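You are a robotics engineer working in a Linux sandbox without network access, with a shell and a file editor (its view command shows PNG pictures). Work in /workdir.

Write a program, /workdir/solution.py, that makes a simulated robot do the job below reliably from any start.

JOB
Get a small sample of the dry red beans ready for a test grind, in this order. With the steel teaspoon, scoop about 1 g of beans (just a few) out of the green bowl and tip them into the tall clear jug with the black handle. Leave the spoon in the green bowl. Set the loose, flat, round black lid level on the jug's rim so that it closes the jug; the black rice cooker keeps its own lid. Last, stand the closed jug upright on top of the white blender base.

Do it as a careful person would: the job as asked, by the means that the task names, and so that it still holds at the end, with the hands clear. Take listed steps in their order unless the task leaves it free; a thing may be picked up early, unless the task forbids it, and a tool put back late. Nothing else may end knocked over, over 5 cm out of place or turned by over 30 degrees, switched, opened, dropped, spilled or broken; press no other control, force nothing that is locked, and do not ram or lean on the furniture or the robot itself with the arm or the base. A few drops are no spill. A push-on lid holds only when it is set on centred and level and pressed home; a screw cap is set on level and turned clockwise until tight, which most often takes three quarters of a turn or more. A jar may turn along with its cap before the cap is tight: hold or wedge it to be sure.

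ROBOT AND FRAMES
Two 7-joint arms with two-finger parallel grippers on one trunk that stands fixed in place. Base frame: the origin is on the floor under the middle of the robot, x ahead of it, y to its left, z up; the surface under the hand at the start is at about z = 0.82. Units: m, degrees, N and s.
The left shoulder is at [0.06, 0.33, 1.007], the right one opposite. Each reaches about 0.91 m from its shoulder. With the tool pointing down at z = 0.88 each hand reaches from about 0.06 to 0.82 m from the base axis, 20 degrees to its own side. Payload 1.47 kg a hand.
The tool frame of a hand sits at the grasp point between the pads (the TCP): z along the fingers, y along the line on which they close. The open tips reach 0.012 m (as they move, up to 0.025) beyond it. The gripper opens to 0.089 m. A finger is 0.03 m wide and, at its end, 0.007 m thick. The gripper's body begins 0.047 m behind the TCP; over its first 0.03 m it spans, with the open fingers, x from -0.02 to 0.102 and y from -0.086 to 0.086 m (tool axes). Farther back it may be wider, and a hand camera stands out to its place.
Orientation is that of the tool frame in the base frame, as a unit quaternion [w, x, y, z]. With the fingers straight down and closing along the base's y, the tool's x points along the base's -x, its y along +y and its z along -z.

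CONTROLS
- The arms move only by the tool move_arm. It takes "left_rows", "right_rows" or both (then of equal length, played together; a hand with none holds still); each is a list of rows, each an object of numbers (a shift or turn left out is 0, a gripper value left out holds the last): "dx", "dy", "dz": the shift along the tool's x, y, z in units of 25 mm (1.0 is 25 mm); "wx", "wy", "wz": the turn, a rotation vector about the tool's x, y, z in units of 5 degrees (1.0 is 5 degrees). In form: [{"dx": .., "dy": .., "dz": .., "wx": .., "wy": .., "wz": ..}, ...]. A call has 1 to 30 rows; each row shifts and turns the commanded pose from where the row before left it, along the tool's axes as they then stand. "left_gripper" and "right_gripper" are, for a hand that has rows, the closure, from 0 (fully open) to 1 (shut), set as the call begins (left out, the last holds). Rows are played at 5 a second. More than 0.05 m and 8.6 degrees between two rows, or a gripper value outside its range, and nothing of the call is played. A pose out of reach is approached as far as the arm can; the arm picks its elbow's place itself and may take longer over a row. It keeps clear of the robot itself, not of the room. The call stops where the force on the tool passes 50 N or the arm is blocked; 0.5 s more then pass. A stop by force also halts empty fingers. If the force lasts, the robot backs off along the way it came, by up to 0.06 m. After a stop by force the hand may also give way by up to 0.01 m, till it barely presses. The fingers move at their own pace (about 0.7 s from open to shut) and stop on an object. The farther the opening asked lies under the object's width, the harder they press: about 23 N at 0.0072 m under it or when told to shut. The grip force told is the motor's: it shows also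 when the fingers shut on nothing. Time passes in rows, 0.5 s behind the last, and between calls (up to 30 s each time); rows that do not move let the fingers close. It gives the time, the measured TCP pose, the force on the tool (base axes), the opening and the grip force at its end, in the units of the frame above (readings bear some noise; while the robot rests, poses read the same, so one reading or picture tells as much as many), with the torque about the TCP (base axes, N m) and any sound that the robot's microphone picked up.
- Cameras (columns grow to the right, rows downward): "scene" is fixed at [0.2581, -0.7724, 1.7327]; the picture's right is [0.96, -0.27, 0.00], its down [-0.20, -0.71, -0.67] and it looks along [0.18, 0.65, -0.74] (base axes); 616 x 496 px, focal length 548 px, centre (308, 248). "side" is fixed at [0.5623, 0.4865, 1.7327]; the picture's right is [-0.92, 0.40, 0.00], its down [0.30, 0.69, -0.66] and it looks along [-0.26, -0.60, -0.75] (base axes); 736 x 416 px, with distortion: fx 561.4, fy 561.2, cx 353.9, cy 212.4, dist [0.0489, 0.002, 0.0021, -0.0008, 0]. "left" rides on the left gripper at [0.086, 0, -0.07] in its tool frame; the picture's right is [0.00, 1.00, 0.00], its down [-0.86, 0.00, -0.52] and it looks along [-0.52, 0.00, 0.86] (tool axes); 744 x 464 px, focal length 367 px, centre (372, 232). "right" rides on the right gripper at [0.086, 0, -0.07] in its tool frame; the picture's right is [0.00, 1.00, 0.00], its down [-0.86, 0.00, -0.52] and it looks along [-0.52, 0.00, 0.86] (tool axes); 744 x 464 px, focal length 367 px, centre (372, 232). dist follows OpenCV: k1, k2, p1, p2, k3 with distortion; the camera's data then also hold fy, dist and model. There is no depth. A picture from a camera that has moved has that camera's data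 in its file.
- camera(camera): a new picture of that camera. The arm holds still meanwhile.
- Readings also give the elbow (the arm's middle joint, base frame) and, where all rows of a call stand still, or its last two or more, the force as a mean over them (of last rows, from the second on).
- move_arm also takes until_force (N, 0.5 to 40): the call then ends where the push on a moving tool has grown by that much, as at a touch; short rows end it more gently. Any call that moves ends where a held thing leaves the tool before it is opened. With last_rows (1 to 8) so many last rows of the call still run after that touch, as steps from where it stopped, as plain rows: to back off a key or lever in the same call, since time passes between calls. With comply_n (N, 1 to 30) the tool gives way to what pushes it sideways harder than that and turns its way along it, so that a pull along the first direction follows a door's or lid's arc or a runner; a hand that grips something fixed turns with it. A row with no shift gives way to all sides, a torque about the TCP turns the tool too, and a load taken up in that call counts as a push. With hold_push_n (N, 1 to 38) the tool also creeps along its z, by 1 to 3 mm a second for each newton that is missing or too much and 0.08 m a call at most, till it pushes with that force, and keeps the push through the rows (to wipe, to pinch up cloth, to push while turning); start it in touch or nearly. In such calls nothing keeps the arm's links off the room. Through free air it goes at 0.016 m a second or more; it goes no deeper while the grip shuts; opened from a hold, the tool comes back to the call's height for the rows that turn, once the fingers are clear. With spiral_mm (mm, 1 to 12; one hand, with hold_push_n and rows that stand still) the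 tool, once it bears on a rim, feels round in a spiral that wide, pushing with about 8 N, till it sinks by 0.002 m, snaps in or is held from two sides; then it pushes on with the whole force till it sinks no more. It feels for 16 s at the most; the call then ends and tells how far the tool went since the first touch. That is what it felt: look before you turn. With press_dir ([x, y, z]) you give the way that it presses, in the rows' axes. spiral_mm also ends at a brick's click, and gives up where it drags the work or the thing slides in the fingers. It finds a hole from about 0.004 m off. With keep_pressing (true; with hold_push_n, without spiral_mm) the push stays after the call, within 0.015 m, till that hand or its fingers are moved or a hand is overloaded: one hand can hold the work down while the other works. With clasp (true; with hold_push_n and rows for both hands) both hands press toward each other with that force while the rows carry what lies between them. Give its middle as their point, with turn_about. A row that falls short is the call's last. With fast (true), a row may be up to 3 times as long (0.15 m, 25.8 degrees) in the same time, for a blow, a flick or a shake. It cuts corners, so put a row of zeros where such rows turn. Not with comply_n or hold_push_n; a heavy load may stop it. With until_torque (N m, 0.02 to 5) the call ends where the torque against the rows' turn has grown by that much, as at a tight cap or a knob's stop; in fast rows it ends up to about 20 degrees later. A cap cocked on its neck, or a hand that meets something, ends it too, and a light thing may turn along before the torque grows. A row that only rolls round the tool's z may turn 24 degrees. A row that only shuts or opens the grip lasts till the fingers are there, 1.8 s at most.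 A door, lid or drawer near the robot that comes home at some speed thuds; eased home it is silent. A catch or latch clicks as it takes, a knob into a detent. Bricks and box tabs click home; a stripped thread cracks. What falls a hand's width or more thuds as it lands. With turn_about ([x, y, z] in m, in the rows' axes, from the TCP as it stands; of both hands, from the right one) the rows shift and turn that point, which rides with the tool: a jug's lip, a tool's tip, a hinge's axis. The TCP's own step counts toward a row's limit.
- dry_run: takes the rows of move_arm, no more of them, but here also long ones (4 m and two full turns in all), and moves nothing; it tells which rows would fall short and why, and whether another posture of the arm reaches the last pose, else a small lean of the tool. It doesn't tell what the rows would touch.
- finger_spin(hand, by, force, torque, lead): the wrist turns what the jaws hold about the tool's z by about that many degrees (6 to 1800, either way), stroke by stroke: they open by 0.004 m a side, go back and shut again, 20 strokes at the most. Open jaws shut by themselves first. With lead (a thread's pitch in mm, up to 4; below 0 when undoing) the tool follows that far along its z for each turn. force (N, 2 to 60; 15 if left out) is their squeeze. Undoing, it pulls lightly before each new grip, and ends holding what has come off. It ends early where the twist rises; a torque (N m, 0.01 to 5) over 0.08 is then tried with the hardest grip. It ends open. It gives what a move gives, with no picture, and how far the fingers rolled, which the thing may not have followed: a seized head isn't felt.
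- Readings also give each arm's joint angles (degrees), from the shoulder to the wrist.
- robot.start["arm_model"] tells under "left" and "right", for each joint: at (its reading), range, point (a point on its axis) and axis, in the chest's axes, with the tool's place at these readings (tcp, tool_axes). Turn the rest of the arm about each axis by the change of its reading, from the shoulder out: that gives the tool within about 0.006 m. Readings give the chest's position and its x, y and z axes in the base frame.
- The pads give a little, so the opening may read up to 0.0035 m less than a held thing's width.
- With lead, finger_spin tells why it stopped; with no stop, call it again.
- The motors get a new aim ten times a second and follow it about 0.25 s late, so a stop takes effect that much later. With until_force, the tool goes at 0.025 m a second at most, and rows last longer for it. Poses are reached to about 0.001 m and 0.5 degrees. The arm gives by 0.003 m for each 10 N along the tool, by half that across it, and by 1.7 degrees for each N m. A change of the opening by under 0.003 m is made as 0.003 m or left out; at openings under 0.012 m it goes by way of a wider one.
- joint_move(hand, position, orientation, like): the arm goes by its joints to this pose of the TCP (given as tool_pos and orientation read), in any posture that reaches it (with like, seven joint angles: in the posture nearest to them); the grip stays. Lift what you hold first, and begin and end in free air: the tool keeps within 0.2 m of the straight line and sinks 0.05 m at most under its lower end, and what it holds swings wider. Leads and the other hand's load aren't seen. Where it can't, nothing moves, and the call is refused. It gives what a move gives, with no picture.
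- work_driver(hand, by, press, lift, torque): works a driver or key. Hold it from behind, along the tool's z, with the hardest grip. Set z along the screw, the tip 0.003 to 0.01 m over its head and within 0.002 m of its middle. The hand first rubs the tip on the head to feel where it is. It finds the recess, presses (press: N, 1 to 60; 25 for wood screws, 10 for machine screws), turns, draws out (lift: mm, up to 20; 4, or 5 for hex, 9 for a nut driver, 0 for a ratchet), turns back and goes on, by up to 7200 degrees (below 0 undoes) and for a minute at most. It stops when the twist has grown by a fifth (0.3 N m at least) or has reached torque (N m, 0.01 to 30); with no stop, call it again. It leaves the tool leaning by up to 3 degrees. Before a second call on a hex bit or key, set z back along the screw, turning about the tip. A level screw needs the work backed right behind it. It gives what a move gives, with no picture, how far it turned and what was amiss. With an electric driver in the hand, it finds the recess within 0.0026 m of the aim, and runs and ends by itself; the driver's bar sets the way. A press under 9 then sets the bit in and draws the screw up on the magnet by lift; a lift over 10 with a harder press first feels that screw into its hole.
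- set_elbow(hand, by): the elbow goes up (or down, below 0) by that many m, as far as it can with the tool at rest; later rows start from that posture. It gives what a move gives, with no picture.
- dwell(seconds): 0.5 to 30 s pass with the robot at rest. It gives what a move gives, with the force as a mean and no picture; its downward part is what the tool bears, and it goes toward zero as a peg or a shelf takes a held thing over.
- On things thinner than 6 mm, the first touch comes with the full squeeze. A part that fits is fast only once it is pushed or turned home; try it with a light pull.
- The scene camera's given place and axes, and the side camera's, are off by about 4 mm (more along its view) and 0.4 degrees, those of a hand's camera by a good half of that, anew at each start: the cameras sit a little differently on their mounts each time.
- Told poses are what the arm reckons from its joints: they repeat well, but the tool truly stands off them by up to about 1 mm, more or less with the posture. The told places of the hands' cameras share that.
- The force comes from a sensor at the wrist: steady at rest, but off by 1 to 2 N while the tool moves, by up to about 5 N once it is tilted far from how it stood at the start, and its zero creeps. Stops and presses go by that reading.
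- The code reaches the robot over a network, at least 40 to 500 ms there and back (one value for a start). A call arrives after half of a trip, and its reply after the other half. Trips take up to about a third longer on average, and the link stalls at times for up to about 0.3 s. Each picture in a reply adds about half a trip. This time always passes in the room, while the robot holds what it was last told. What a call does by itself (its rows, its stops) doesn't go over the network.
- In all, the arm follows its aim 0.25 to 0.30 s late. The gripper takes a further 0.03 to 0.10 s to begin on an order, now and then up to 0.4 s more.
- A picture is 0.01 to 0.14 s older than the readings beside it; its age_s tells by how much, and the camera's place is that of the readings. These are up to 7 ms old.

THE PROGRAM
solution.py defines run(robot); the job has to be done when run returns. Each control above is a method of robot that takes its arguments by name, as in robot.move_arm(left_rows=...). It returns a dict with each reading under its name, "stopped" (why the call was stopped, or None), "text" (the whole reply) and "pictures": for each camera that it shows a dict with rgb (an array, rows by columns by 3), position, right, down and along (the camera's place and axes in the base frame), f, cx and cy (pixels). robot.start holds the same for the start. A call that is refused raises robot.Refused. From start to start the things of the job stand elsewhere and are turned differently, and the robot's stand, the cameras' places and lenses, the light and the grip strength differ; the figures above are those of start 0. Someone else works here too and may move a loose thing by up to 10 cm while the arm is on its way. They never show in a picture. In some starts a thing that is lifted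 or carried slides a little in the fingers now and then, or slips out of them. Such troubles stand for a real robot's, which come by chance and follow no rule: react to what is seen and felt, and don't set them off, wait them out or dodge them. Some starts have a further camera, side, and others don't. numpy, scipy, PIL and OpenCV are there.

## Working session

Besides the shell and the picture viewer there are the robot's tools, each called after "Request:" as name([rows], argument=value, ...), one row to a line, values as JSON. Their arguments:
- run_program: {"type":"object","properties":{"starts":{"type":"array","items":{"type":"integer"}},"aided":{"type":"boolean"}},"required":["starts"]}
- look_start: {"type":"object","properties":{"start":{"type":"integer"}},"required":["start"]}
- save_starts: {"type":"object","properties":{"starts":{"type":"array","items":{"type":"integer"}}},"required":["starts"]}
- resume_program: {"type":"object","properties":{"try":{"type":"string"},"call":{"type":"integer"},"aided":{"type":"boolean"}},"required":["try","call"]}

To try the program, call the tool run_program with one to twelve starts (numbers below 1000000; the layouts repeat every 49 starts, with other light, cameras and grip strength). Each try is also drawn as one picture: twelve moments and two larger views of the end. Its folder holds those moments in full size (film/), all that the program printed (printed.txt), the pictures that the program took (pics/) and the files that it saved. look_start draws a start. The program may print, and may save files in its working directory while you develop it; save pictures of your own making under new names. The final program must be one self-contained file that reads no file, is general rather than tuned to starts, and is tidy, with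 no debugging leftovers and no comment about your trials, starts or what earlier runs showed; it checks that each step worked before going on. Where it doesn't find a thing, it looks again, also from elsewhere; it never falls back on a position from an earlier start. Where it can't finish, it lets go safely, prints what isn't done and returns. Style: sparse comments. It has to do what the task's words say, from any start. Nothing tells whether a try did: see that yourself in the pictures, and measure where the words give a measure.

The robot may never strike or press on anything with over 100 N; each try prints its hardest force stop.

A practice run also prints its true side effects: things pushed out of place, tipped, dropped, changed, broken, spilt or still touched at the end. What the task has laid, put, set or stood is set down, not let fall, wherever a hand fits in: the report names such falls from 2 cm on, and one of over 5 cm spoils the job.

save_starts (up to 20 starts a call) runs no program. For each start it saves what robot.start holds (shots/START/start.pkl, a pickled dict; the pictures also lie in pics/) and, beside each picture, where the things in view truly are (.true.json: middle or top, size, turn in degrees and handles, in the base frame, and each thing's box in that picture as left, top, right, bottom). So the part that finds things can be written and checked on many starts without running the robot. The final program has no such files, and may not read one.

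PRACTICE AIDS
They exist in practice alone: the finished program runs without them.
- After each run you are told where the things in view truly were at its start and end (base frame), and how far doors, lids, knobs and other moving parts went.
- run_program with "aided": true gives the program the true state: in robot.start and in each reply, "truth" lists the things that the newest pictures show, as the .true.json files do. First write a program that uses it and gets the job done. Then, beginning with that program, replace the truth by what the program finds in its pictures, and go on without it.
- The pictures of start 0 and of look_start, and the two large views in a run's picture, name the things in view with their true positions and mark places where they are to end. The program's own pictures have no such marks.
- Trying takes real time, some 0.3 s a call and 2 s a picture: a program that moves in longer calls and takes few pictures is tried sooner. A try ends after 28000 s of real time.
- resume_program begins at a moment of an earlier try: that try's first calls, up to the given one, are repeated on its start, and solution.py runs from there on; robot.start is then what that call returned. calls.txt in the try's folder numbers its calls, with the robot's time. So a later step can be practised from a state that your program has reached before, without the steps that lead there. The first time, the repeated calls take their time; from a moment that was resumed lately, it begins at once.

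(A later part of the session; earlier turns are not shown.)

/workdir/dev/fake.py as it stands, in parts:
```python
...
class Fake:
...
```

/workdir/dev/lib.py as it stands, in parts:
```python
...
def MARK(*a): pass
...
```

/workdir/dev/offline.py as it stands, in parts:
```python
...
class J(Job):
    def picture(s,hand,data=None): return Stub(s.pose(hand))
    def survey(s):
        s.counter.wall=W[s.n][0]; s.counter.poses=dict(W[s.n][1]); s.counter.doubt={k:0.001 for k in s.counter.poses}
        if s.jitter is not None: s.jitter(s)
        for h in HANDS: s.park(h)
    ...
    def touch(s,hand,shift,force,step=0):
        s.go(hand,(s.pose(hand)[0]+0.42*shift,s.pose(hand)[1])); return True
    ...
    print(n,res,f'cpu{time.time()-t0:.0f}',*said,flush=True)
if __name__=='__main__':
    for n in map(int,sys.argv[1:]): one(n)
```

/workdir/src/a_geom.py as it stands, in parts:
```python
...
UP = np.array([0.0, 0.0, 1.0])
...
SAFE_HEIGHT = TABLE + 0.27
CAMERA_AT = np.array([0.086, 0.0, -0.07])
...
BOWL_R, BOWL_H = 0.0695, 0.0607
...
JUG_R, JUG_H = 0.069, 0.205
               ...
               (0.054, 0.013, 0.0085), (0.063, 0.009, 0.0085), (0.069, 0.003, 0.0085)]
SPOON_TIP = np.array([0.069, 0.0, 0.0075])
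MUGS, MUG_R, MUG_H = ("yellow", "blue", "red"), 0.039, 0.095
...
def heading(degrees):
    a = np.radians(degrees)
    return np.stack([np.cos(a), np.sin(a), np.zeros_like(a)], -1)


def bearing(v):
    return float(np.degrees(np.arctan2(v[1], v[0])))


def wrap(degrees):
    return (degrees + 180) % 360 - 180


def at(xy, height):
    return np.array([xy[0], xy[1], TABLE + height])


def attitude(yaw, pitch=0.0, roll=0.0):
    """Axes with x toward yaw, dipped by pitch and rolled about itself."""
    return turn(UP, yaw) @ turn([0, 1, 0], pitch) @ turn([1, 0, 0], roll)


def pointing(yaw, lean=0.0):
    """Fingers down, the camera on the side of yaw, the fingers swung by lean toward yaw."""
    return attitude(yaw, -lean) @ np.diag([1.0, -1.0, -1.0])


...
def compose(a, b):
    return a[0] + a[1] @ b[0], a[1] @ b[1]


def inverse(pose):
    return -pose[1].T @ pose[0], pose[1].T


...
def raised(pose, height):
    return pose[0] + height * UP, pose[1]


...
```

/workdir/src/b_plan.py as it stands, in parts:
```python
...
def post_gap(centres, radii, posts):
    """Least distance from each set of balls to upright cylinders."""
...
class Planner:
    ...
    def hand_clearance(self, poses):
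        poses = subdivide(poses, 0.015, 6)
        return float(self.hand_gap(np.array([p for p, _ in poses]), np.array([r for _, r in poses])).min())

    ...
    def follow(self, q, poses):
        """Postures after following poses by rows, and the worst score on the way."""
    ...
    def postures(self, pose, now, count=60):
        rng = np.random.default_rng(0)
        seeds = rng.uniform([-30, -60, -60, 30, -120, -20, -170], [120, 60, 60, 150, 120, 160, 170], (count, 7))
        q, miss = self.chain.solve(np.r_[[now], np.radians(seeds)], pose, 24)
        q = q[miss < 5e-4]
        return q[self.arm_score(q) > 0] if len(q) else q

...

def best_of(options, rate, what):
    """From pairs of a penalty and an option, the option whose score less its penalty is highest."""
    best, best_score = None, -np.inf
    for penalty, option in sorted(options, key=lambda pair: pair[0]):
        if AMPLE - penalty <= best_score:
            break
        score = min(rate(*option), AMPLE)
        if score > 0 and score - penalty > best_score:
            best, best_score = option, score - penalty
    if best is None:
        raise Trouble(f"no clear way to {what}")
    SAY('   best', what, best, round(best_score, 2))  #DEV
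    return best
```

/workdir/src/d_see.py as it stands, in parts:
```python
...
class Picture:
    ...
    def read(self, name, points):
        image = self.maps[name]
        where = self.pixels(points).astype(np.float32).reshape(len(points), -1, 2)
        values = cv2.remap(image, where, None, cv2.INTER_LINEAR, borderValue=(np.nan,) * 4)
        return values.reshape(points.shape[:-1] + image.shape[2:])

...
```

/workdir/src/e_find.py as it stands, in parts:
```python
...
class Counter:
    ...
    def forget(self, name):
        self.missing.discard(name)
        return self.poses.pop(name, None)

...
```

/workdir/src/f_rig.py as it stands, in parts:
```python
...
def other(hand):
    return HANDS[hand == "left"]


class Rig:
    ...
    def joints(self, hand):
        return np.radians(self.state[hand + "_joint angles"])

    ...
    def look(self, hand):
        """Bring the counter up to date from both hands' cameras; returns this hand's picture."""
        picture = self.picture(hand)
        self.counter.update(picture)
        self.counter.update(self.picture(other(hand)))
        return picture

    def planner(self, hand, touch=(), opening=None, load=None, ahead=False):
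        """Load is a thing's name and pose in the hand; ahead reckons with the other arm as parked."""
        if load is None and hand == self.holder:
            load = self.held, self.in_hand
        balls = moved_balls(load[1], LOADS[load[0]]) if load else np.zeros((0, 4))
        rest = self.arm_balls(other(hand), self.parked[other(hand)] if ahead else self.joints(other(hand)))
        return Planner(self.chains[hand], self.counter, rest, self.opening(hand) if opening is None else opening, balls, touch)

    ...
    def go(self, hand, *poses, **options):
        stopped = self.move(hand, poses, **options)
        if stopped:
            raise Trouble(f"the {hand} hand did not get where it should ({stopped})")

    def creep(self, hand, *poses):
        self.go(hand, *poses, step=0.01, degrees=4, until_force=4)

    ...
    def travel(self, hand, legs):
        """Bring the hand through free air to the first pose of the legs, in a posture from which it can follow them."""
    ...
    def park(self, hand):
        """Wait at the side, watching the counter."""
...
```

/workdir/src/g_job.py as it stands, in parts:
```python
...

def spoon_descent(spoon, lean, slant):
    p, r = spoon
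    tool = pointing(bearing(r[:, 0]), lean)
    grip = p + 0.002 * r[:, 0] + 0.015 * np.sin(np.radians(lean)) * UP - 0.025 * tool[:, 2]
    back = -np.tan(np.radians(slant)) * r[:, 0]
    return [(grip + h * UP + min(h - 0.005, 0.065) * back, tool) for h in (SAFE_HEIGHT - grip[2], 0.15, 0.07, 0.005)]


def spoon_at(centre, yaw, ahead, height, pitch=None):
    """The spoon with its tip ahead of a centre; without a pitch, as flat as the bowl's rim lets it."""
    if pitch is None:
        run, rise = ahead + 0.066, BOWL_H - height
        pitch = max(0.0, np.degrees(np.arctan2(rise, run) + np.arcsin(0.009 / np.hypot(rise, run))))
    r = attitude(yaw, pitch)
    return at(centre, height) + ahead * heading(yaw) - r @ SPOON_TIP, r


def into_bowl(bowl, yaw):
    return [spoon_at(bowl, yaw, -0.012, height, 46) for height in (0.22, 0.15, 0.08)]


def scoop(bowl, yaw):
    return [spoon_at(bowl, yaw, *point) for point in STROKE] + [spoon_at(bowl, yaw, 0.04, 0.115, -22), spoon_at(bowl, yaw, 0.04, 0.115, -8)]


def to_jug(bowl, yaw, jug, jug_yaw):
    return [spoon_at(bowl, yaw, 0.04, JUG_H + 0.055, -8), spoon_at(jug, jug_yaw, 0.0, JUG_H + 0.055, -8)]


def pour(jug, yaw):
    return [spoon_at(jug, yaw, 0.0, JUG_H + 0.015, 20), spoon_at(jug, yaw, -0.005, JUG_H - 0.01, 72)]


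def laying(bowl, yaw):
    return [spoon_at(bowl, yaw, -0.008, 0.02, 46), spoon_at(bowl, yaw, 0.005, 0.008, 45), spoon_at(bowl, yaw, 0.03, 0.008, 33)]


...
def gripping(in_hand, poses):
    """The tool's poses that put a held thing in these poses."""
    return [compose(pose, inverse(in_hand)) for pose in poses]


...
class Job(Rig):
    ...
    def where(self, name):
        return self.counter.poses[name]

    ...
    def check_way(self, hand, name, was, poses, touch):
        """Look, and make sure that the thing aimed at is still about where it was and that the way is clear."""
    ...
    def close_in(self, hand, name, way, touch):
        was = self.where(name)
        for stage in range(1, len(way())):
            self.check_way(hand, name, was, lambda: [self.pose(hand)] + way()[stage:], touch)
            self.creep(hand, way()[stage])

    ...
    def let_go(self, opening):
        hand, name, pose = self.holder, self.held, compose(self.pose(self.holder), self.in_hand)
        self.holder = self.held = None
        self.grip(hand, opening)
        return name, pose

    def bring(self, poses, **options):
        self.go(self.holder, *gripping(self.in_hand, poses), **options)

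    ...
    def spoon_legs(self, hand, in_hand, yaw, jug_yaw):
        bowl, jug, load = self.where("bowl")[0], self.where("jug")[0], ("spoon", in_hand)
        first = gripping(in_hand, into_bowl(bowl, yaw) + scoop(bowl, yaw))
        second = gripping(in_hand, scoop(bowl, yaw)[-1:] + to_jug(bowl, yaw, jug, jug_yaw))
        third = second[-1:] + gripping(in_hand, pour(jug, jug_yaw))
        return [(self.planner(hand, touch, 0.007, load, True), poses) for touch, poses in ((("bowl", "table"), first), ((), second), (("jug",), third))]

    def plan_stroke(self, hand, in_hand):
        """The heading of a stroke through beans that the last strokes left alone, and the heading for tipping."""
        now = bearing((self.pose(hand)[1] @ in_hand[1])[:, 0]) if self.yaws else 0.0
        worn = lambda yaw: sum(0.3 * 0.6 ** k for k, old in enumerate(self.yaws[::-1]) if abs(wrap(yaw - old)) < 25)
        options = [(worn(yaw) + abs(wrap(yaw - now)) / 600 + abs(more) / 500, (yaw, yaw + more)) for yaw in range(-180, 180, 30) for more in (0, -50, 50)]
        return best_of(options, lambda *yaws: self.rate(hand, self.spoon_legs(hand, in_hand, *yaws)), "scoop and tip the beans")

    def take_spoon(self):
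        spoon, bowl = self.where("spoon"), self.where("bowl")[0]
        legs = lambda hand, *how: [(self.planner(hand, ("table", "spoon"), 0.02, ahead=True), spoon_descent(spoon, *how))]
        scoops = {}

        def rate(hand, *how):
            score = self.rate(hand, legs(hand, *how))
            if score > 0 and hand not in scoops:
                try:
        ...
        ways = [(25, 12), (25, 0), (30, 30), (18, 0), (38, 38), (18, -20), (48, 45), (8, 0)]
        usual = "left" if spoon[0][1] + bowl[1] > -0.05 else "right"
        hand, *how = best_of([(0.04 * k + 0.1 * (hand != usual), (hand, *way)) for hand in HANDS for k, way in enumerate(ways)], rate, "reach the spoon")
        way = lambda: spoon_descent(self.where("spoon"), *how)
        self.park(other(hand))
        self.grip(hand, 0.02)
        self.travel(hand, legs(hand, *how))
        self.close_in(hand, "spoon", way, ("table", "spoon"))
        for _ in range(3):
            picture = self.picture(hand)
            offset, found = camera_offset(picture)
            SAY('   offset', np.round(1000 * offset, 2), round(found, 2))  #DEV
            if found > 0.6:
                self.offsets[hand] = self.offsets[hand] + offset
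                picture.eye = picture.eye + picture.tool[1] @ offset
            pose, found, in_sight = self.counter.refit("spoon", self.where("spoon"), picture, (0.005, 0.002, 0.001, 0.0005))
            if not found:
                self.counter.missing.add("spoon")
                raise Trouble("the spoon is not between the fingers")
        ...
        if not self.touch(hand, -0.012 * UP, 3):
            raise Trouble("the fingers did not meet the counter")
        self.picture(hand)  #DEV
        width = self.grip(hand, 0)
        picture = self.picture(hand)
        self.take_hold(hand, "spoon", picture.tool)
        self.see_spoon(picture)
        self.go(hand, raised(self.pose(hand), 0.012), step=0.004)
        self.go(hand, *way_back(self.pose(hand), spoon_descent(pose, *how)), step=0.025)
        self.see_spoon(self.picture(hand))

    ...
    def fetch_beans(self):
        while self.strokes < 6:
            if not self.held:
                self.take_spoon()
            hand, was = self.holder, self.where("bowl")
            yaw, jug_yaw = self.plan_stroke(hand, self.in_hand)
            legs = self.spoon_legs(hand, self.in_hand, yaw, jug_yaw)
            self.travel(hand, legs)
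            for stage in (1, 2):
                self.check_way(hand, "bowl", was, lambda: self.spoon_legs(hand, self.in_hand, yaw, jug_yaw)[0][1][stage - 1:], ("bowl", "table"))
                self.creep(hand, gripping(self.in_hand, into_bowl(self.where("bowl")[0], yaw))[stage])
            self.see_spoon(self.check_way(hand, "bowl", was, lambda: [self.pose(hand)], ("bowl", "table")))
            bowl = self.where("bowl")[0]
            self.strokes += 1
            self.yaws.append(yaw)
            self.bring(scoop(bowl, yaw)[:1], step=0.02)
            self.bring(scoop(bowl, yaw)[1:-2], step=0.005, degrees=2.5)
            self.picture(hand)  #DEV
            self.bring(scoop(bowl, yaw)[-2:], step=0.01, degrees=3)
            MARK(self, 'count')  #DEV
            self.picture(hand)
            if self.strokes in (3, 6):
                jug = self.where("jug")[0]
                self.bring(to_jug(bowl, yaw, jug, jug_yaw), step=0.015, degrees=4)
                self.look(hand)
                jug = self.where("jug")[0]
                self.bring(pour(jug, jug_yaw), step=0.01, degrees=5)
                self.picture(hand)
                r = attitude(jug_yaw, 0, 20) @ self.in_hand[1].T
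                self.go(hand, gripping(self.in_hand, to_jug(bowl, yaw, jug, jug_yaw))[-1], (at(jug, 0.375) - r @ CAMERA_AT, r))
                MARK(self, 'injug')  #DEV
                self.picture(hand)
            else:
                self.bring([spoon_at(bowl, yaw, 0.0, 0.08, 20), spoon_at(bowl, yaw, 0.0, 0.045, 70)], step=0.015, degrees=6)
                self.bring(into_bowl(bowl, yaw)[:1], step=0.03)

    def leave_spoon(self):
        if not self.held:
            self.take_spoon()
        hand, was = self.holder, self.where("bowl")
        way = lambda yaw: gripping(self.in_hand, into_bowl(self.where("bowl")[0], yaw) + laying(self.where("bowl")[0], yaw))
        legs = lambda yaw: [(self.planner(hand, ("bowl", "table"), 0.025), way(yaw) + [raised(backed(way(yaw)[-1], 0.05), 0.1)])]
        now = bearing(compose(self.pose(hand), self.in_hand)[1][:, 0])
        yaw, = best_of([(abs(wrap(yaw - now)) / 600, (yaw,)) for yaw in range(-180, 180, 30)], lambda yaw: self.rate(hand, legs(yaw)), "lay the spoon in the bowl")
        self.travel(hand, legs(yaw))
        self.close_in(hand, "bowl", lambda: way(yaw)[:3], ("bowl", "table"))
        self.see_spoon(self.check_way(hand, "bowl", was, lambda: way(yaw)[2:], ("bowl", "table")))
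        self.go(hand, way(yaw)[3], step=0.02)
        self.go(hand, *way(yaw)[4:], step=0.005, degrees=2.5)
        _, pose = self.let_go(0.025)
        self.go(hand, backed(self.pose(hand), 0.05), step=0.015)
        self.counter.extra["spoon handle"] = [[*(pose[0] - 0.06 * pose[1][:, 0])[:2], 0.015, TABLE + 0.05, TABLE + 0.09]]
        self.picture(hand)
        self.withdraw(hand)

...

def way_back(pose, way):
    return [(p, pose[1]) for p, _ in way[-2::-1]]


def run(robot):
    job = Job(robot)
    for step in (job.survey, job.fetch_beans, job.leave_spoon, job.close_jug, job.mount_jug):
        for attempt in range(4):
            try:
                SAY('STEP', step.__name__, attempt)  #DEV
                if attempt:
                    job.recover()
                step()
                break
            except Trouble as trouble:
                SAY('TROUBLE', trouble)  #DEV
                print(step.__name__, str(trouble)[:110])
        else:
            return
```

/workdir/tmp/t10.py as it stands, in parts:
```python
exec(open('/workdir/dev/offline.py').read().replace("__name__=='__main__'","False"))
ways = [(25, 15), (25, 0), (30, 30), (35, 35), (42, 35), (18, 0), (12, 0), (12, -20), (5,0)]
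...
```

```bash
cd /workdir && python3 - <<'E'
s=open('src/b_plan.py').read()
s=s.replace('def best_of(options, rate, what):','def best_of(options, rate, what, least=0.0):').replace('if score > 0 and score - penalty > best_score','if score > least and score - penalty > best_score')
open('src/b_plan.py','w').write(s)
s=open('src/g_job.py').read()
a=s.index('def spoon_descent'); b=s.index('def spoon_at')
s=s[:a]+'''def spoon_descent(spoon, lean, slant, along=0.002, around=0):
    """The way down to just over the grip on the handle; the camera is on the side of the spoon's bowl unless turned around."""
    p, r = spoon
    yaw = bearing(r[:, 0]) + around
    tool = pointing(yaw, lean)
    grip = p + along * r[:, 0] + 0.015 * np.sin(np.radians(lean)) * UP - 0.025 * tool[:, 2]
    back = -np.tan(np.radians(slant)) * heading(yaw)
    return [(grip + h * UP + min(h - 0.005, 0.065) * back, tool) for h in (SAFE_HEIGHT - grip[2], 0.15, 0.07, 0.005)]


'''+s[b:]
s=s.replace('''def to_jug(''','''def dump(bowl, yaw):
    return [spoon_at(bowl, yaw, 0.0, 0.08, 20), spoon_at(bowl, yaw, 0.0, 0.045, 70), spoon_at(bowl, yaw, 0.0, 0.1, 46), into_bowl(bowl, yaw)[0]]


def to_jug(''')
s=s.replace('''spoon_at(jug, yaw, -0.005, JUG_H - 0.01, 72)]''','''spoon_at(jug, yaw, -0.005, JUG_H - 0.01, 72), spoon_at(jug, yaw, 0.0, JUG_H + 0.055, 40)]''')
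s=s.replace('''into_bowl(bowl, yaw) + scoop(bowl, yaw))
''','''into_bowl(bowl, yaw) + scoop(bowl, yaw) + dump(bowl, yaw)[:3] + scoop(bowl, yaw)[-1:])
''')
a=s.index('    def take_spoon'); b=s.index('        for _ in range(3):\n            picture = self.picture(hand)\n            offset')
s=s[:a]+'''    def pinch_legs(self, hand, spoon, *how):
        down = spoon_descent(spoon, *how)
        load = "spoon", compose(inverse(down[-1]), raised(spoon, 0.005))
        return [(self.planner(hand, ("table", "spoon"), 0.02, load, True), down)]

    def plan_pinch(self, spoon, least):
        """The hand, and its lean and slant, for a grip that is fit for scooping."""
        scoops = {}

        def rate(hand, lean, slant):
            score = self.rate(hand, self.pinch_legs(hand, spoon, lean, slant))
            if score > least and hand not in scoops:
                try:
                    scoops[hand] = self.plan_stroke(hand, compose(inverse(spoon_descent(spoon, 25, 0)[-1]), raised(spoon, 0.005)))
                except Trouble:
                    scoops[hand] = None
            return score if scoops.get(hand) else -1

        usual = "left" if self.where("bowl")[0][1] > -0.2 else "right"
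        options = [(abs(lean - 25) / 60 + abs(slant - 15) / 300 + 0.05 * (hand != usual), (hand, lean, slant))
                   for hand in HANDS for lean, slant in ((25, 15), (25, 0), (30, 30), (35, 35), (18, 0), (12, 0))]
        return best_of(options, rate, "take the spoon for scooping", least)

    def take_spoon(self):
        try:
            how = self.plan_pinch(self.where("spoon"), 0.4)
        except Trouble:
            self.shift_spoon()
            how = self.plan_pinch(self.where("spoon"), 0.0)
        self.pinch_spoon(*how)

    def shift_spoon(self):
        """Lay a hemmed-in spoon where it can be taken properly."""
        spoon = self.where("spoon")
        options = [(abs(lean - 15) / 200 + 0.05 * bool(around) - 2 * along, (hand, lean, slant, along, around)) for hand in HANDS
                   for lean, slant in ((15, 0), (0, 0), (25, 25), (35, 35)) for along in (0.002, -0.025) for around in (0, 180)]
        hand, lean, _, *grip = how = best_of(options, lambda hand, *how: self.rate(hand, self.pinch_legs(hand, spoon, *how)), "reach the spoon")
        self.pinch_spoon(*how)
        posts = [p for posts in self.counter.posts().values() for p in posts]
        spots = [at((self.counter.wall - back, y), 0) for back in (0.57, 0.52, 0.45) for y in np.arange(-0.3, 0.35, 0.05)]
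        options = [(0.3 * np.linalg.norm(p - spoon[0]) + max(0.12 - room, 0) * 3 + abs(wrap(yaw - bearing(spoon[1][:, 0]))) / 2000, (p, yaw))
                   for p in spots if (room := post_gap(p[None], np.zeros(1), posts)) > 0.05 for yaw in (-90, -45, 45, 90, 135)]

        def rate(p, yaw):
            pose = p, attitude(yaw)
            score = self.rate(hand, self.pinch_legs(hand, pose, lean, 0, *grip))
            return score if score < 0.3 else min(score, max(self.rate(h, self.pinch_legs(h, pose, 25, 15)) for h in HANDS))

        p, yaw = best_of(options, rate, "lay the spoon down")
        legs = self.pinch_legs(hand, (p, attitude(yaw)), lean, 0, *grip)
        way = legs[0][1]
        self.travel(hand, legs)
        for stage in (1, 2, 3):
            self.check_way(hand, "bowl", self.where("bowl"), lambda: way[stage - 1:], ("table",))
            self.creep(hand, way[stage])
        self.touch(hand, -0.012 * UP, 2)
        self.let_go(0.02)
        self.counter.poses["spoon"], self.counter.doubt["spoon"] = (p, attitude(yaw)), 0.01
        self.go(hand, *way[-2::-1], step=0.025)
        self.look(hand)

    def pinch_spoon(self, hand, *how):
        way = lambda: spoon_descent(self.where("spoon"), *how)
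        self.park(other(hand))
        self.grip(hand, 0.02)
        self.travel(hand, self.pinch_legs(hand, self.where("spoon"), *how))
        self.close_in(hand, "spoon", way, ("table", "spoon"))
'''+s[b:]
s=s.replace('''        self.go(hand, *way_back(self.pose(hand), spoon_descent(pose, *how)), step=0.025)''','''        self.go(hand, *spoon_descent(pose, *how)[-2::-1], step=0.025)''')
a=s.index('def way_back'); b=s.index('def run(')
s=s[:a]+s[b:]
a=s.index('                self.bring(pour(jug, jug_yaw)'); b=s.index('    def leave_spoon')
s=s[:a]+'''                self.bring(pour(jug, jug_yaw)[:2], step=0.01, degrees=5)
                self.picture(hand)
                self.bring(pour(jug, jug_yaw)[2:], step=0.02)
                self.peer_into_jug(hand, jug_yaw)
            else:
                self.bring(dump(bowl, yaw)[:2], step=0.015, degrees=6)
                self.bring(dump(bowl, yaw)[2:], step=0.03)

    def peer_into_jug(self, hand, yaw):
        """A picture from straight over the jug, with the spoon swung out of the line of sight."""
        def legs(more, roll):
            r = attitude(yaw + more, 0, roll) @ self.in_hand[1].T
            return [(self.planner(hand), [(at(self.where("jug")[0], 0.375) - r @ CAMERA_AT, r)])]

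        options = [(abs(more) / 300, (more, roll)) for more in (0, -45, 45, -90, 90, 180) for roll in (-20, 20)]
        self.travel(hand, legs(*best_of(options, lambda *how: self.rate(hand, legs(*how)), "look into the jug")))
        MARK(self, 'injug')  #DEV
        return self.picture(hand)

'''+s[b:]
s=s.replace('lambda: self.spoon_legs(hand, self.in_hand, yaw, jug_yaw)[0][1][stage - 1:], ("bowl", "table"))','lambda: self.spoon_legs(hand, self.in_hand, yaw, jug_yaw)[0][1][stage - 1:], ("bowl", "table"))')
open('src/g_job.py','w').write(s)
E
export OMP_NUM_THREADS=1 OPENBLAS_NUM_THREADS=1; (timeout 550 python3 dev/offline.py $(seq 0 24) > tmp/a.txt 2>&1 &  timeout 550 python3 dev/offline.py $(seq 25 48) > tmp/b.txt 2>&1; wait); cat tmp/a.txt tmp/b.txt | sed 's/array(\[//g; s/,0.82\])//g'
```

```text
0 ok cpu7 reac(L,15,0,0.002,180)0.65 lay(0.28,0.05,90)0.67 scoo(0,50)0.13 take(L,25,15)0.7 scoo(0,50)0.13 scoo(0,50)-0.17 look(0,-20)0.7 lay(0,)0.62 put(R,180,0,0)0.7 put(L,1,20,43,0)0.65
1 FAIL fetch_beans: no clear way to take the spoon for scooping cpu15 reac(L,15,0,0.002,180)0.65 lay(0.3775,0.15,-90)0.68
2 ok cpu7 reac(L,25,25,-0.025,0)0.13 lay(0.275,0.2,45)0.58 scoo(0,-50)0.6 take(L,25,15)0.7 scoo(0,-50)0.6 scoo(-30,20)0.35 look(0,-20)0.7 lay(0,)0.67 put(R,180,-15,0)0.6 put(L,-1,20,43,0)0.65
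3 ok cpu6 scoo(120,120)0.2 take(L,12,0)0.43 scoo(-60,-110)0.23 scoo(-60,-110)0.03 look(0,20)0.7 lay(-90,)0.67 put(L,180,0,0)0.55 put(L,1,20,43,0)0.65
4 ok cpu7 scoo(-90,-90)0.55 take(L,25,15)0.51 scoo(-90,-90)0.55 scoo(-150,-150)0.54 look(0,20)0.7 lay(-150,)0.7 put(R,180,0,0)0.7 put(R,-1,20,43,0)0.65
5 ok cpu9 scoo(120,120)0.5 take(R,12,0)0.38 scoo(-30,-80)0.45 scoo(150,150)0.4 look(0,-20)0.67 lay(150,)0.7 put(R,180,0,0)0.7 put(L,1,20,43,0)0.65
6 ok cpu13 scoo(150,150)0.45 take(R,35,35)0.42 scoo(0,-50)0.21 scoo(-30,-30)0.18 look(0,-20)0.7 lay(-30,)0.7 put(R,180,0,0)0.7 put(L,1,20,43,0)0.65
7 FAIL fetch_beans: no clear way to take the spoon for scooping cpu13 reac(L,15,0,0.002,0)0.69 lay(0.2775,0.05,135)0.61
8 ok cpu6 scoo(0,50)0.13 take(L,25,15)0.7 scoo(0,50)0.13 scoo(0,50)-0.17 look(0,-20)0.7 lay(0,)0.62 put(R,180,0,0)0.7 put(R,-1,20,43,0)0.65
9 FAIL fetch_beans: no clear way to take the spoon for scooping cpu10 reac(R,15,0,0.002,0)0.7 lay(0.28,0.15,90)0.67
10 ok cpu20 scoo(-90,-140)0.45 take(L,18,0)0.45 scoo(90,90)0.55 scoo(-120,-120)0.45 look(0,20)0.7 lay(-120,)0.7 put(R,180,0,0)0.7 put(R,1,20,43,0)0.21
11 FAIL mount_jug: no clear way to put the jug on the base cpu18 scoo(0,50)-0.03 take(L,25,15)0.7 scoo(0,50)-0.03 scoo(0,50)-0.33 look(0,-20)0.7 lay(60,)0.68 put(R,180,0,0)0.7
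12 ok cpu17 scoo(-150,-100)0.25 take(L,25,15)0.7 scoo(-150,-100)0.25 scoo(-150,-100)0.2 look(0,-20)0.7 lay(-90,)0.68 put(R,180,-15,0)0.6 put(L,1,20,43,35)0.54
13 ok cpu8 scoo(120,120)0.45 take(L,25,15)0.7 scoo(120,120)0.45 scoo(-180,-130)0.5 look(0,-20)0.7 lay(-150,)0.67 put(L,180,0,0)0.55 put(L,1,20,43,0)0.65
14 FAIL fetch_beans: no clear way to take the spoon for scooping cpu14 reac(L,15,0,0.002,0)0.7 lay(0.28,0.05,135)0.66
15 ok cpu9 reac(L,25,25,-0.025,0)0.6 lay(0.2775,0.1,90)0.64 scoo(0,50)0.08 take(L,25,15)0.7 scoo(0,50)0.08 scoo(0,50)-0.22 look(0,-20)0.7 lay(0,)0.62 put(R,180,0,0)0.7 put(L,1,20,43,0)0.65
16 ok cpu8 scoo(0,50)0.08 take(L,25,15)0.7 scoo(0,50)0.08 scoo(0,50)-0.22 look(0,-20)0.7 lay(0,)0.62 put(R,180,-15,0)0.6 put(L,1,20,43,0)0.65
17 FAIL fetch_beans: no clear way to take the spoon for scooping cpu4 reac(L,15,0,0.002,0)0.7 lay(0.3775,0.2,-90)0.69
18 FAIL mount_jug: no clear way to put the jug on the base cpu18 scoo(-180,-130)0.25 take(L,25,15)0.7 scoo(-180,-130)0.25 scoo(-180,-130)0.25 look(0,20)0.7 lay(-150,)0.67 put(R,45,15,0)0.45
19 ok cpu6 reac(L,15,0,-0.025,0)0.62 lay(0.325,0.2,-90)0.56 scoo(0,-50)0.49 take(L,25,15)0.7 scoo(0,-50)0.49 scoo(-30,-80)0.41 look(0,-20)0.7 lay(-90,)0.68 put(R,180,-15,0)0.6 put(R,-1,20,43,0)0.65
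20 FAIL fetch_beans: no clear way to take the spoon for scooping cpu5 reac(L,15,0,0.002,0)0.7 lay(0.42,0.3,90)0.69
21 FAIL fetch_beans: no clear way to take the spoon for scooping cpu11 reac(L,15,0,0.002,0)0.7 lay(0.2825,0.15,135)0.68
22 ok cpu12 reac(L,15,0,0.002,180)0.65 lay(0.275,0.2,45)0.63 scoo(-180,-130)0.23 take(L,25,15)0.7 scoo(-180,-130)0.23 scoo(-180,-130)0.23 look(0,-20)0.7 lay(-150,)0.67 put(R,180,-15,0)0.6 put(L,1,20,43,0)0.65
23 ok cpu15 scoo(-90,-140)0.21 take(L,25,15)0.7 scoo(-90,-140)0.21 scoo(-120,-120)0.29 look(0,-20)0.7 lay(-120,)0.7 put(R,180,0,0)0.7 put(L,-1,20,43,0)0.65
24 ok cpu7 scoo(0,50)0.03 take(L,25,15)0.7 scoo(0,50)0.03 scoo(0,50)-0.27 look(0,-20)0.7 lay(0,)0.62 put(R,180,0,0)0.7 put(L,1,20,43,0)0.65
25 ok cpu5 scoo(30,30)-0.02 take(L,35,35)0.47 scoo(30,30)0.14 scoo(30,30)-0.11 look(0,-20)0.7 lay(30,)0.7 put(R,180,0,0)0.7 put(R,-1,20,43,0)0.65
26 ok cpu7 scoo(120,120)0.35 take(R,18,0)0.48 scoo(150,150)-0.07 scoo(150,150)-0.12 look(0,-20)0.7 lay(150,)0.7 put(R,180,-15,0)0.6 put(L,1,20,43,0)0.65
27 ok cpu19 scoo(60,110)0.45 take(L,30,30)0.48 scoo(-30,-80)0.3 scoo(-90,-90)0.33 look(0,-20)0.7 lay(-90,)0.7 put(R,90,15,0)0.51 put(L,-1,22,35,0)0.56
28 ok cpu7 scoo(120,120)0.5 take(R,25,15)0.65 scoo(120,120)0.5 scoo(-180,-230)0.5 look(0,-20)0.7 lay(120,)0.68 put(R,135,0,0)0.65 put(R,-1,20,43,0)0.65
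29 FAIL mount_jug: no clear way to put the jug on the base cpu9 scoo(30,80)0.09 take(L,25,15)0.7 scoo(30,80)0.09 scoo(30,80)-0.16 look(0,-20)0.7 lay(90,)0.68 put(R,180,-15,0)0.6
30 ok cpu9 scoo(150,100)0.08 take(R,25,15)0.65 scoo(150,100)0.08 scoo(150,100)0.03 look(0,-20)0.7 lay(60,)0.63 put(R,180,0,0)0.7 put(L,1,20,43,0)0.65
31 ok cpu7 scoo(0,-50)0.6 take(L,12,0)0.43 scoo(30,80)0.55 scoo(-150,-150)0.4 look(0,20)0.7 lay(-150,)0.7 put(R,90,15,0)0.51 put(R,1,20,43,0)0.65
32 ok cpu12 scoo(120,120)0.46 take(L,12,0)0.23 scoo(-30,-80)0.43 scoo(-180,-180)0.36 look(0,20)0.67 lay(-180,)0.7 put(L,180,0,0)0.55 put(L,1,20,43,0)0.65
33 ok cpu7 scoo(0,50)-0.08 take(L,35,35)0.47 scoo(0,50)0.07 scoo(0,50)-0.23 look(0,-20)0.7 lay(30,)0.67 put(R,180,0,0)0.7 put(L,1,20,43,0)0.65
34 ok cpu19 scoo(90,140)0.4 take(R,25,15)0.7 scoo(90,140)0.4 scoo(120,120)0.48 look(0,-20)0.7 lay(120,)0.7 put(R,180,0,0)0.7 put(L,1,20,43,0)0.48
35 ok cpu7 scoo(0,50)0.03 take(L,25,15)0.7 scoo(0,50)0.03 scoo(0,50)-0.27 look(0,-20)0.7 lay(0,)0.62 put(R,180,0,0)0.7 put(L,1,20,43,0)0.65
36 ok cpu11 scoo(120,120)0.44 take(R,35,35)0.42 scoo(0,-50)0.16 scoo(-30,-30)0.14 look(0,-20)0.7 lay(-30,)0.7 put(R,135,0,0)0.65 put(R,-1,20,43,0)0.65
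37 ok cpu8 scoo(120,120)0.5 take(R,35,35)0.42 scoo(-30,-30)0.18 scoo(-30,-30)-0.07 look(0,-20)0.7 lay(-30,)0.7 put(R,180,0,0)0.7 put(L,1,20,43,0)0.65
38 ok cpu9 scoo(90,140)0.45 take(R,25,15)0.65 scoo(90,140)0.45 scoo(120,120)0.54 look(0,-20)0.7 lay(120,)0.7 put(R,180,0,0)0.7 put(R,-1,20,43,0)0.65
39 ok cpu12 scoo(150,150)0.33 take(R,35,35)0.42 scoo(-30,-30)-0.04 scoo(120,70)-0.17 look(0,-20)0.7 lay(90,)0.67 put(R,180,0,0)0.7 put(R,-1,20,43,0)0.6
40 ok cpu8 scoo(0,50)0.13 take(L,25,15)0.7 scoo(0,50)0.13 scoo(0,50)-0.17 look(0,-20)0.7 lay(0,)0.62 put(R,180,0,0)0.7 put(L,1,20,43,0)0.65
41 ok cpu10 reac(L,15,0,0.002,180)0.65 lay(0.2775,0.1,90)0.58 scoo(-30,-80)0.24 take(L,25,15)0.7 scoo(-30,-80)0.24 scoo(0,50)0.03 look(0,-20)0.7 lay(0,)0.62 put(R,180,0,0)0.7 put(L,1,20,43,0)0.65
42 FAIL fetch_beans: no clear way to scoop and tip the beans cpu3 scoo(0,50)0.18 take(L,12,0)0.4
43 FAIL fetch_beans: no clear way to take the spoon for scooping cpu10 reac(R,15,0,0.002,0)0.7 lay(0.2825,0.2,45)0.68
44 ok cpu20 scoo(-150,-150)0.4 scoo(120,120)0.5 take(L,18,0)0.53 scoo(30,80)0.14 scoo(-150,-150)0.03 look(0,20)0.7 lay(-150,)0.7 put(R,180,0,0)0.7 put(L,1,20,43,0)0.41
45 ok cpu10 scoo(90,140)0.45 take(R,25,15)0.7 scoo(90,140)0.45 scoo(120,120)0.54 look(0,-20)0.7 lay(120,)0.7 put(R,180,0,0)0.7 put(L,1,20,43,0)0.65
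46 ok cpu9 scoo(150,150)0.45 take(R,35,35)0.47 scoo(-30,-80)0.21 scoo(120,70)-0.02 look(0,-20)0.7 lay(90,)0.67 put(R,180,0,0)0.7 put(L,1,20,43,0)0.65
47 ok cpu6 scoo(0,50)0.13 take(L,35,35)0.47 scoo(0,50)0.26 scoo(0,50)-0.04 look(0,-20)0.7 lay(30,)0.67 put(R,180,0,0)0.7 put(R,-1,20,43,0)0.65
48 ok cpu12 scoo(0,50)0.08 scoo(120,120)0.5 take(L,35,35)0.47 scoo(0,50)0.21 scoo(0,50)-0.09 look(0,-20)0.7 lay(30,)0.67 put(R,180,15,0)0.46 put(L,1,20,43,0)0.65
```

```bash
cd /workdir && cat > tmp/t11.py <<'E'
exec(open('/workdir/dev/offline.py').read().replace("__name__=='__main__'","False"))
def sc(j,h,poses,touch,load):
    pl=j.planner(h,touch,0.007,load); c=pl.hand_clearance(poses)
    if c<0.002: return 'x'
    q=pl.postures(poses[0],j.joints(h))
    v=pl.follow(q,poses)[1].max() if len(q) else -1
    return '-' if v<=0 else str(min(9,int(10*min(v,c/0.015))))
for n in map(int,sys.argv[1:]):
    f=Fake(n); f.st['stopped']=None; j=J(f); j.n=n; j.jitter=None; j.survey()
    sp=j.counter.forget('spoon'); ih=compose(inverse(spoon_descent(sp,25,0)[-1]),raised(sp,0.005)); b=j.where('bowl')[0]; g=j.where('jug')[0]; row=[]
    for h in HANDS:
        for fn,t in ((lambda y:into_bowl(b,y)+scoop(b,y)[:-2],('bowl','table')),(lambda y:scoop(b,y)[-3:],('bowl','table')),(lambda y:dump(b,y),('bowl','table')),(lambda y:pour(g,y),('jug',))):
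            row.append(''.join(sc(j,h,gripping(ih,fn(y)),t,('spoon',ih)) for y in range(-180,180,30)))
        row.append('|')
    print(f'{n:2d} b{b[0]:.2f},{b[1]:5.2f} j{g[0]:.2f},{g[1]:5.2f}',*row,flush=True)
E
export OMP_NUM_THREADS=1 OPENBLAS_NUM_THREADS=1; (python3 tmp/t11.py 0 1 7 9 11 14 17 > tmp/a.txt 2>&1 &  python3 tmp/t11.py 20 21 25 26 29 42 43 > tmp/b.txt 2>&1; wait); echo "stroke, tilt back, dump, pour (yaw -180..150), left | right"; cat tmp/a.txt tmp/b.txt
```

```text
stroke, tilt back, dump, pour (yaw -180..150), left | right
 0 b0.39,-0.11 j0.47, 0.03 9xxx9994x439 -xxxx9999--- 9xxx--9xxx13 8875---1257- | 9xxx9994x499 8xxxx9947999 9xxx899xxx99 8-2521----78 |
 1 b0.43,-0.03 j0.59, 0.18 999999999985 34x7999999-- 9999--499975 ------------ | 978999999999 3-x799999999 958999499999 ------------ |
 7 b0.27,-0.19 j0.47, 0.12 9999996258-9 999989------ ------8371-9 88742-002474 | 6546982--698 9999992--999 ---499978999 -----------8 |
 9 b0.43,-0.06 j0.51, 0.08 9xxx9994x499 -xxxx9999--- 9xxx--9xxx-- 0----------- | 9xxx9994x499 8xxxx9999999 9xxx899xxx99 ------------ |
11 b0.35,-0.17 j0.52,-0.01 9999-99991-- -xx4995----- 999---9888-9 -75-----13-- | 999999858999 9xx499759999 504999988999 ---31-----57 |
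14 b0.51,-0.15 j0.47, 0.17 ------------ --836999---- ------------ 888531113585 | 999766666799 --9999999999 939766666799 ------------ |
17 b0.50, 0.04 j0.58, 0.18 9xxx9984x493 -xxxx99999-- 7xxx3-8xxx74 ------------ | 9xxx998-x499 -xxxx9999999 9xxx89-xxx99 ------------ |
20 b0.54, 0.11 j0.62, 0.25 9xxx9994x498 -xxxx99999-- 2xxx8--xxx96 --52----025- | -xxx----x--- -xxxx999999- -xxx---xxx-- ------------ |
21 b0.44,-0.01 j0.52, 0.13 9xxx9994x473 8xxxx99999-- 9xxx859xxx72 0----------- | 9xxx9994x499 8xxxx9999999 9xxx899xxx99 ------------ |
25 b0.43,-0.16 j0.47,-0.01 -xxxx--9xx-- -xxxx999---x 4xxxxxxxxxxx 886----01461 | 9xxxx999xx91 2xxxx996999x 4xxxxxxxxxxx 876410---468 |
26 b0.45,-0.16 j0.47, 0.03 x2xx--x-9--- xxxxx999---- xx-x-xxxxx-- 8753----135- | x2xx78x59795 xxxxx9979992 xx3x9xxxxx51 8-131-----57 |
29 b0.51,-0.06 j0.53, 0.15 -99x---899-- -9xx19999--- 999----85x60 7753----1350 | 969x98889999 --xx19999999 6393988-5x99 ------------ |
42 b0.44,-0.07 j0.52, 0.07 9xxx9994x499 -xxxx9999--- 9xxx--9xxx15 8885---13581 | 9xxx9994x499 8xxxx9999999 9xxx899xxx99 ------------ |
43 b0.45,-0.01 j0.53, 0.13 9xxx9994x493 -xxxx99999-- 9xxx3-9xxx93 ------------ | 9xxx9994x499 8xxxx9999999 9xxx899xxx99 ------------ |
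```

```bash
cd /workdir && python3 - <<'E'
s=open('src/g_job.py').read()
a=s.index('def dump('); b=s.index('def laying')
s=s[:a]+'''def spoon_over(centre, height, *angles):
    r = attitude(*angles)
    return at(centre, height) - r @ SPOON_HOLLOW, r


def tipping(centre, rim, yaw, pitch, roll):
    """From level over a vessel to tipped out in its mouth, and back."""
    low = rim + 0.025 * abs(np.sin(np.radians(roll)))
    level = spoon_over(centre, rim + 0.05, yaw, -8, 0)
    return [level, spoon_over(centre, rim + 0.025, yaw, 0.3 * pitch, 0.3 * roll), spoon_over(centre, low + 0.005, yaw, pitch, roll), level]


'''+s[b:]
open('src/g_job.py','w').write(s)
s=open('src/a_geom.py').read()
s=s.replace('SPOON_TIP = np.array([0.069, 0.0, 0.0075])','SPOON_TIP, SPOON_HOLLOW = np.array([0.069, 0.0, 0.0075]), np.array([0.048, 0.0, 0.0085])')
open('src/a_geom.py','w').write(s)
s=open('tmp/t11.py').read()
a=s.index("        for fn,t in"); b=s.index("            row.append(''")
s=s[:a]+"        for fn,t in [(lambda y,k=k:tipping(*((g,JUG_H) if sys.argv[1]=='jug' else (b,BOWL_H)),y,*k),(sys.argv[1],'table')) for k in ((72,0),(35,85),(35,-85),(10,100),(10,-100))]:\n"+s[b:]
s=s.replace("sys.argv[1:]","sys.argv[2:]")
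open('tmp/t11.py','w').write(s)
E
export OMP_NUM_THREADS=1 OPENBLAS_NUM_THREADS=1; (python3 tmp/t11.py jug 0 1 7 9 14 17 20 25 43 > tmp/a.txt 2>&1 &  python3 tmp/t11.py bowl 0 7 9 14 20 25 26 > tmp/b.txt 2>&1; wait); cat tmp/a.txt tmp/b.txt
```

```text
 0 b0.39,-0.11 j0.47, 0.03 -799---99--- -299999----- ----99997--- xx033x3----x --xxxx3x---- | ----99----97 ----09999--- ------99999- xx---x3331-x --xxxx3x330- |
 1 b0.43,-0.03 j0.59, 0.18 --77----77-- --99999----- -----9999--- xx-23x33--xx --xxxx3x1--- | ------------ ------99---- --------99-- xx---x333-xx --xxxx-x33-- |
 7 b0.27,-0.19 j0.47, 0.12 -7899-6999-- --999999---- ---399979--- xx-13x33---x --xxxx3x---- | ------------ -----9999--- -------9999- xx---x233--x --xxxx-x332- |
 9 b0.43,-0.06 j0.51, 0.08 -478---988-- --99999----- ----99999--- xx-33x3----x --xxxx3x---- | ------------ -----9999--- -------9999- xx---x333--x --xxxx-x33-- |
14 b0.51,-0.15 j0.47, 0.17 47999889999- --999999---- 7--9999961-- ---03333--xx -x-33330---- | ------------ -----2999--- -------6999- ------233-xx -x------332- |
17 b0.50, 0.04 j0.58, 0.18 --77----77-- --99999----- ----99999--- ---33x33---- ----333x1--- | ------------ ------99---- --------99-- -----x333--- -------x33-- |
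20 b0.54, 0.11 j0.62, 0.25 ---9----99-- ---99999---- -----9999--- ---13x33---- -----33x3--- | ------------ ------------ ------------ -----x-3---- -------x3--- |
25 b0.43,-0.16 j0.47,-0.01 -78----99--- --99999----- ----99993--- xx033x3----x --xxxx3x---- | ----99----87 ----49999--- ------99999- xx---x3333-x --xxxx3x330- |
43 b0.45,-0.01 j0.53, 0.13 --77---877-- --99999----- ----99999--- xx-33x33---x --xxx13x---- | ------------ -----0999--- -------9999- xx---x133--x --xxx--x330- |
 0 b0.39,-0.11 j0.47, 0.03 8xxxx-9xxx-- xxxxx-----xx -xxxxxx----- xxxxx--xxxxx xxxxxxx----x | 8xxxx99xxx79 xxxxx-2590xx -xxxxxx160-- xxxxx--xxxxx xxxxxxx2---x |
 7 b0.27,-0.19 j0.47, 0.12 ------------ --9--------- -----6------ ----------x- ------------ | ---4991--698 -64----0-799 --59-61----0 --1------2x0 --10-2------ |
 9 b0.43,-0.06 j0.51, 0.08 6xxxx-9xxx-- xxxxx88---xx -xxxxxx----- xxxxx0-x-xxx -xxxxxx----x | 8xxxx99xxx79 xxxxx0999-xx -xxxxxx1950- xxxxx-2x1xxx -xxxxxx22--x |
14 b0.51,-0.15 j0.47, 0.17 ------------ x-0899-----x ---xx------- xx-01------x --xxxx------ | 9-9999999999 x---00999--x -9-xx--996-- xx----22---x --xxxx122--- |
20 b0.54, 0.11 j0.62, 0.25 -xxxx--xxx-- xxxxx99--xxx -xxxxxx0---- xxxxx2--xxxx xxxxxxx----- | -xxxx--xxx-- xxxxx-890xxx -xxxxxx1992- xxxxx-11xxxx xxxxxxx-2--- |
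25 b0.43,-0.16 j0.47,-0.01 -xxxxxxxxxx- xxxxx---xxxx xxxxxxx----x xxxxx--xxxxx xxxxxxx---xx | 9xxxxxxxxxx1 xxxxx082xxxx xxxxxxx4310x xxxxx-2xxxxx xxxxxxx2--xx |
26 b0.45,-0.16 j0.47, 0.03 x1xxxxxxxx-- xxxxx---xxxx xxxxxxx----x xxxxx---xxxx xxxxxxx----x | x1xxxxxxxx15 xxxxx298xxxx xxxxxxx463-x xxxxx-22xxxx xxxxxxx22--x |
```

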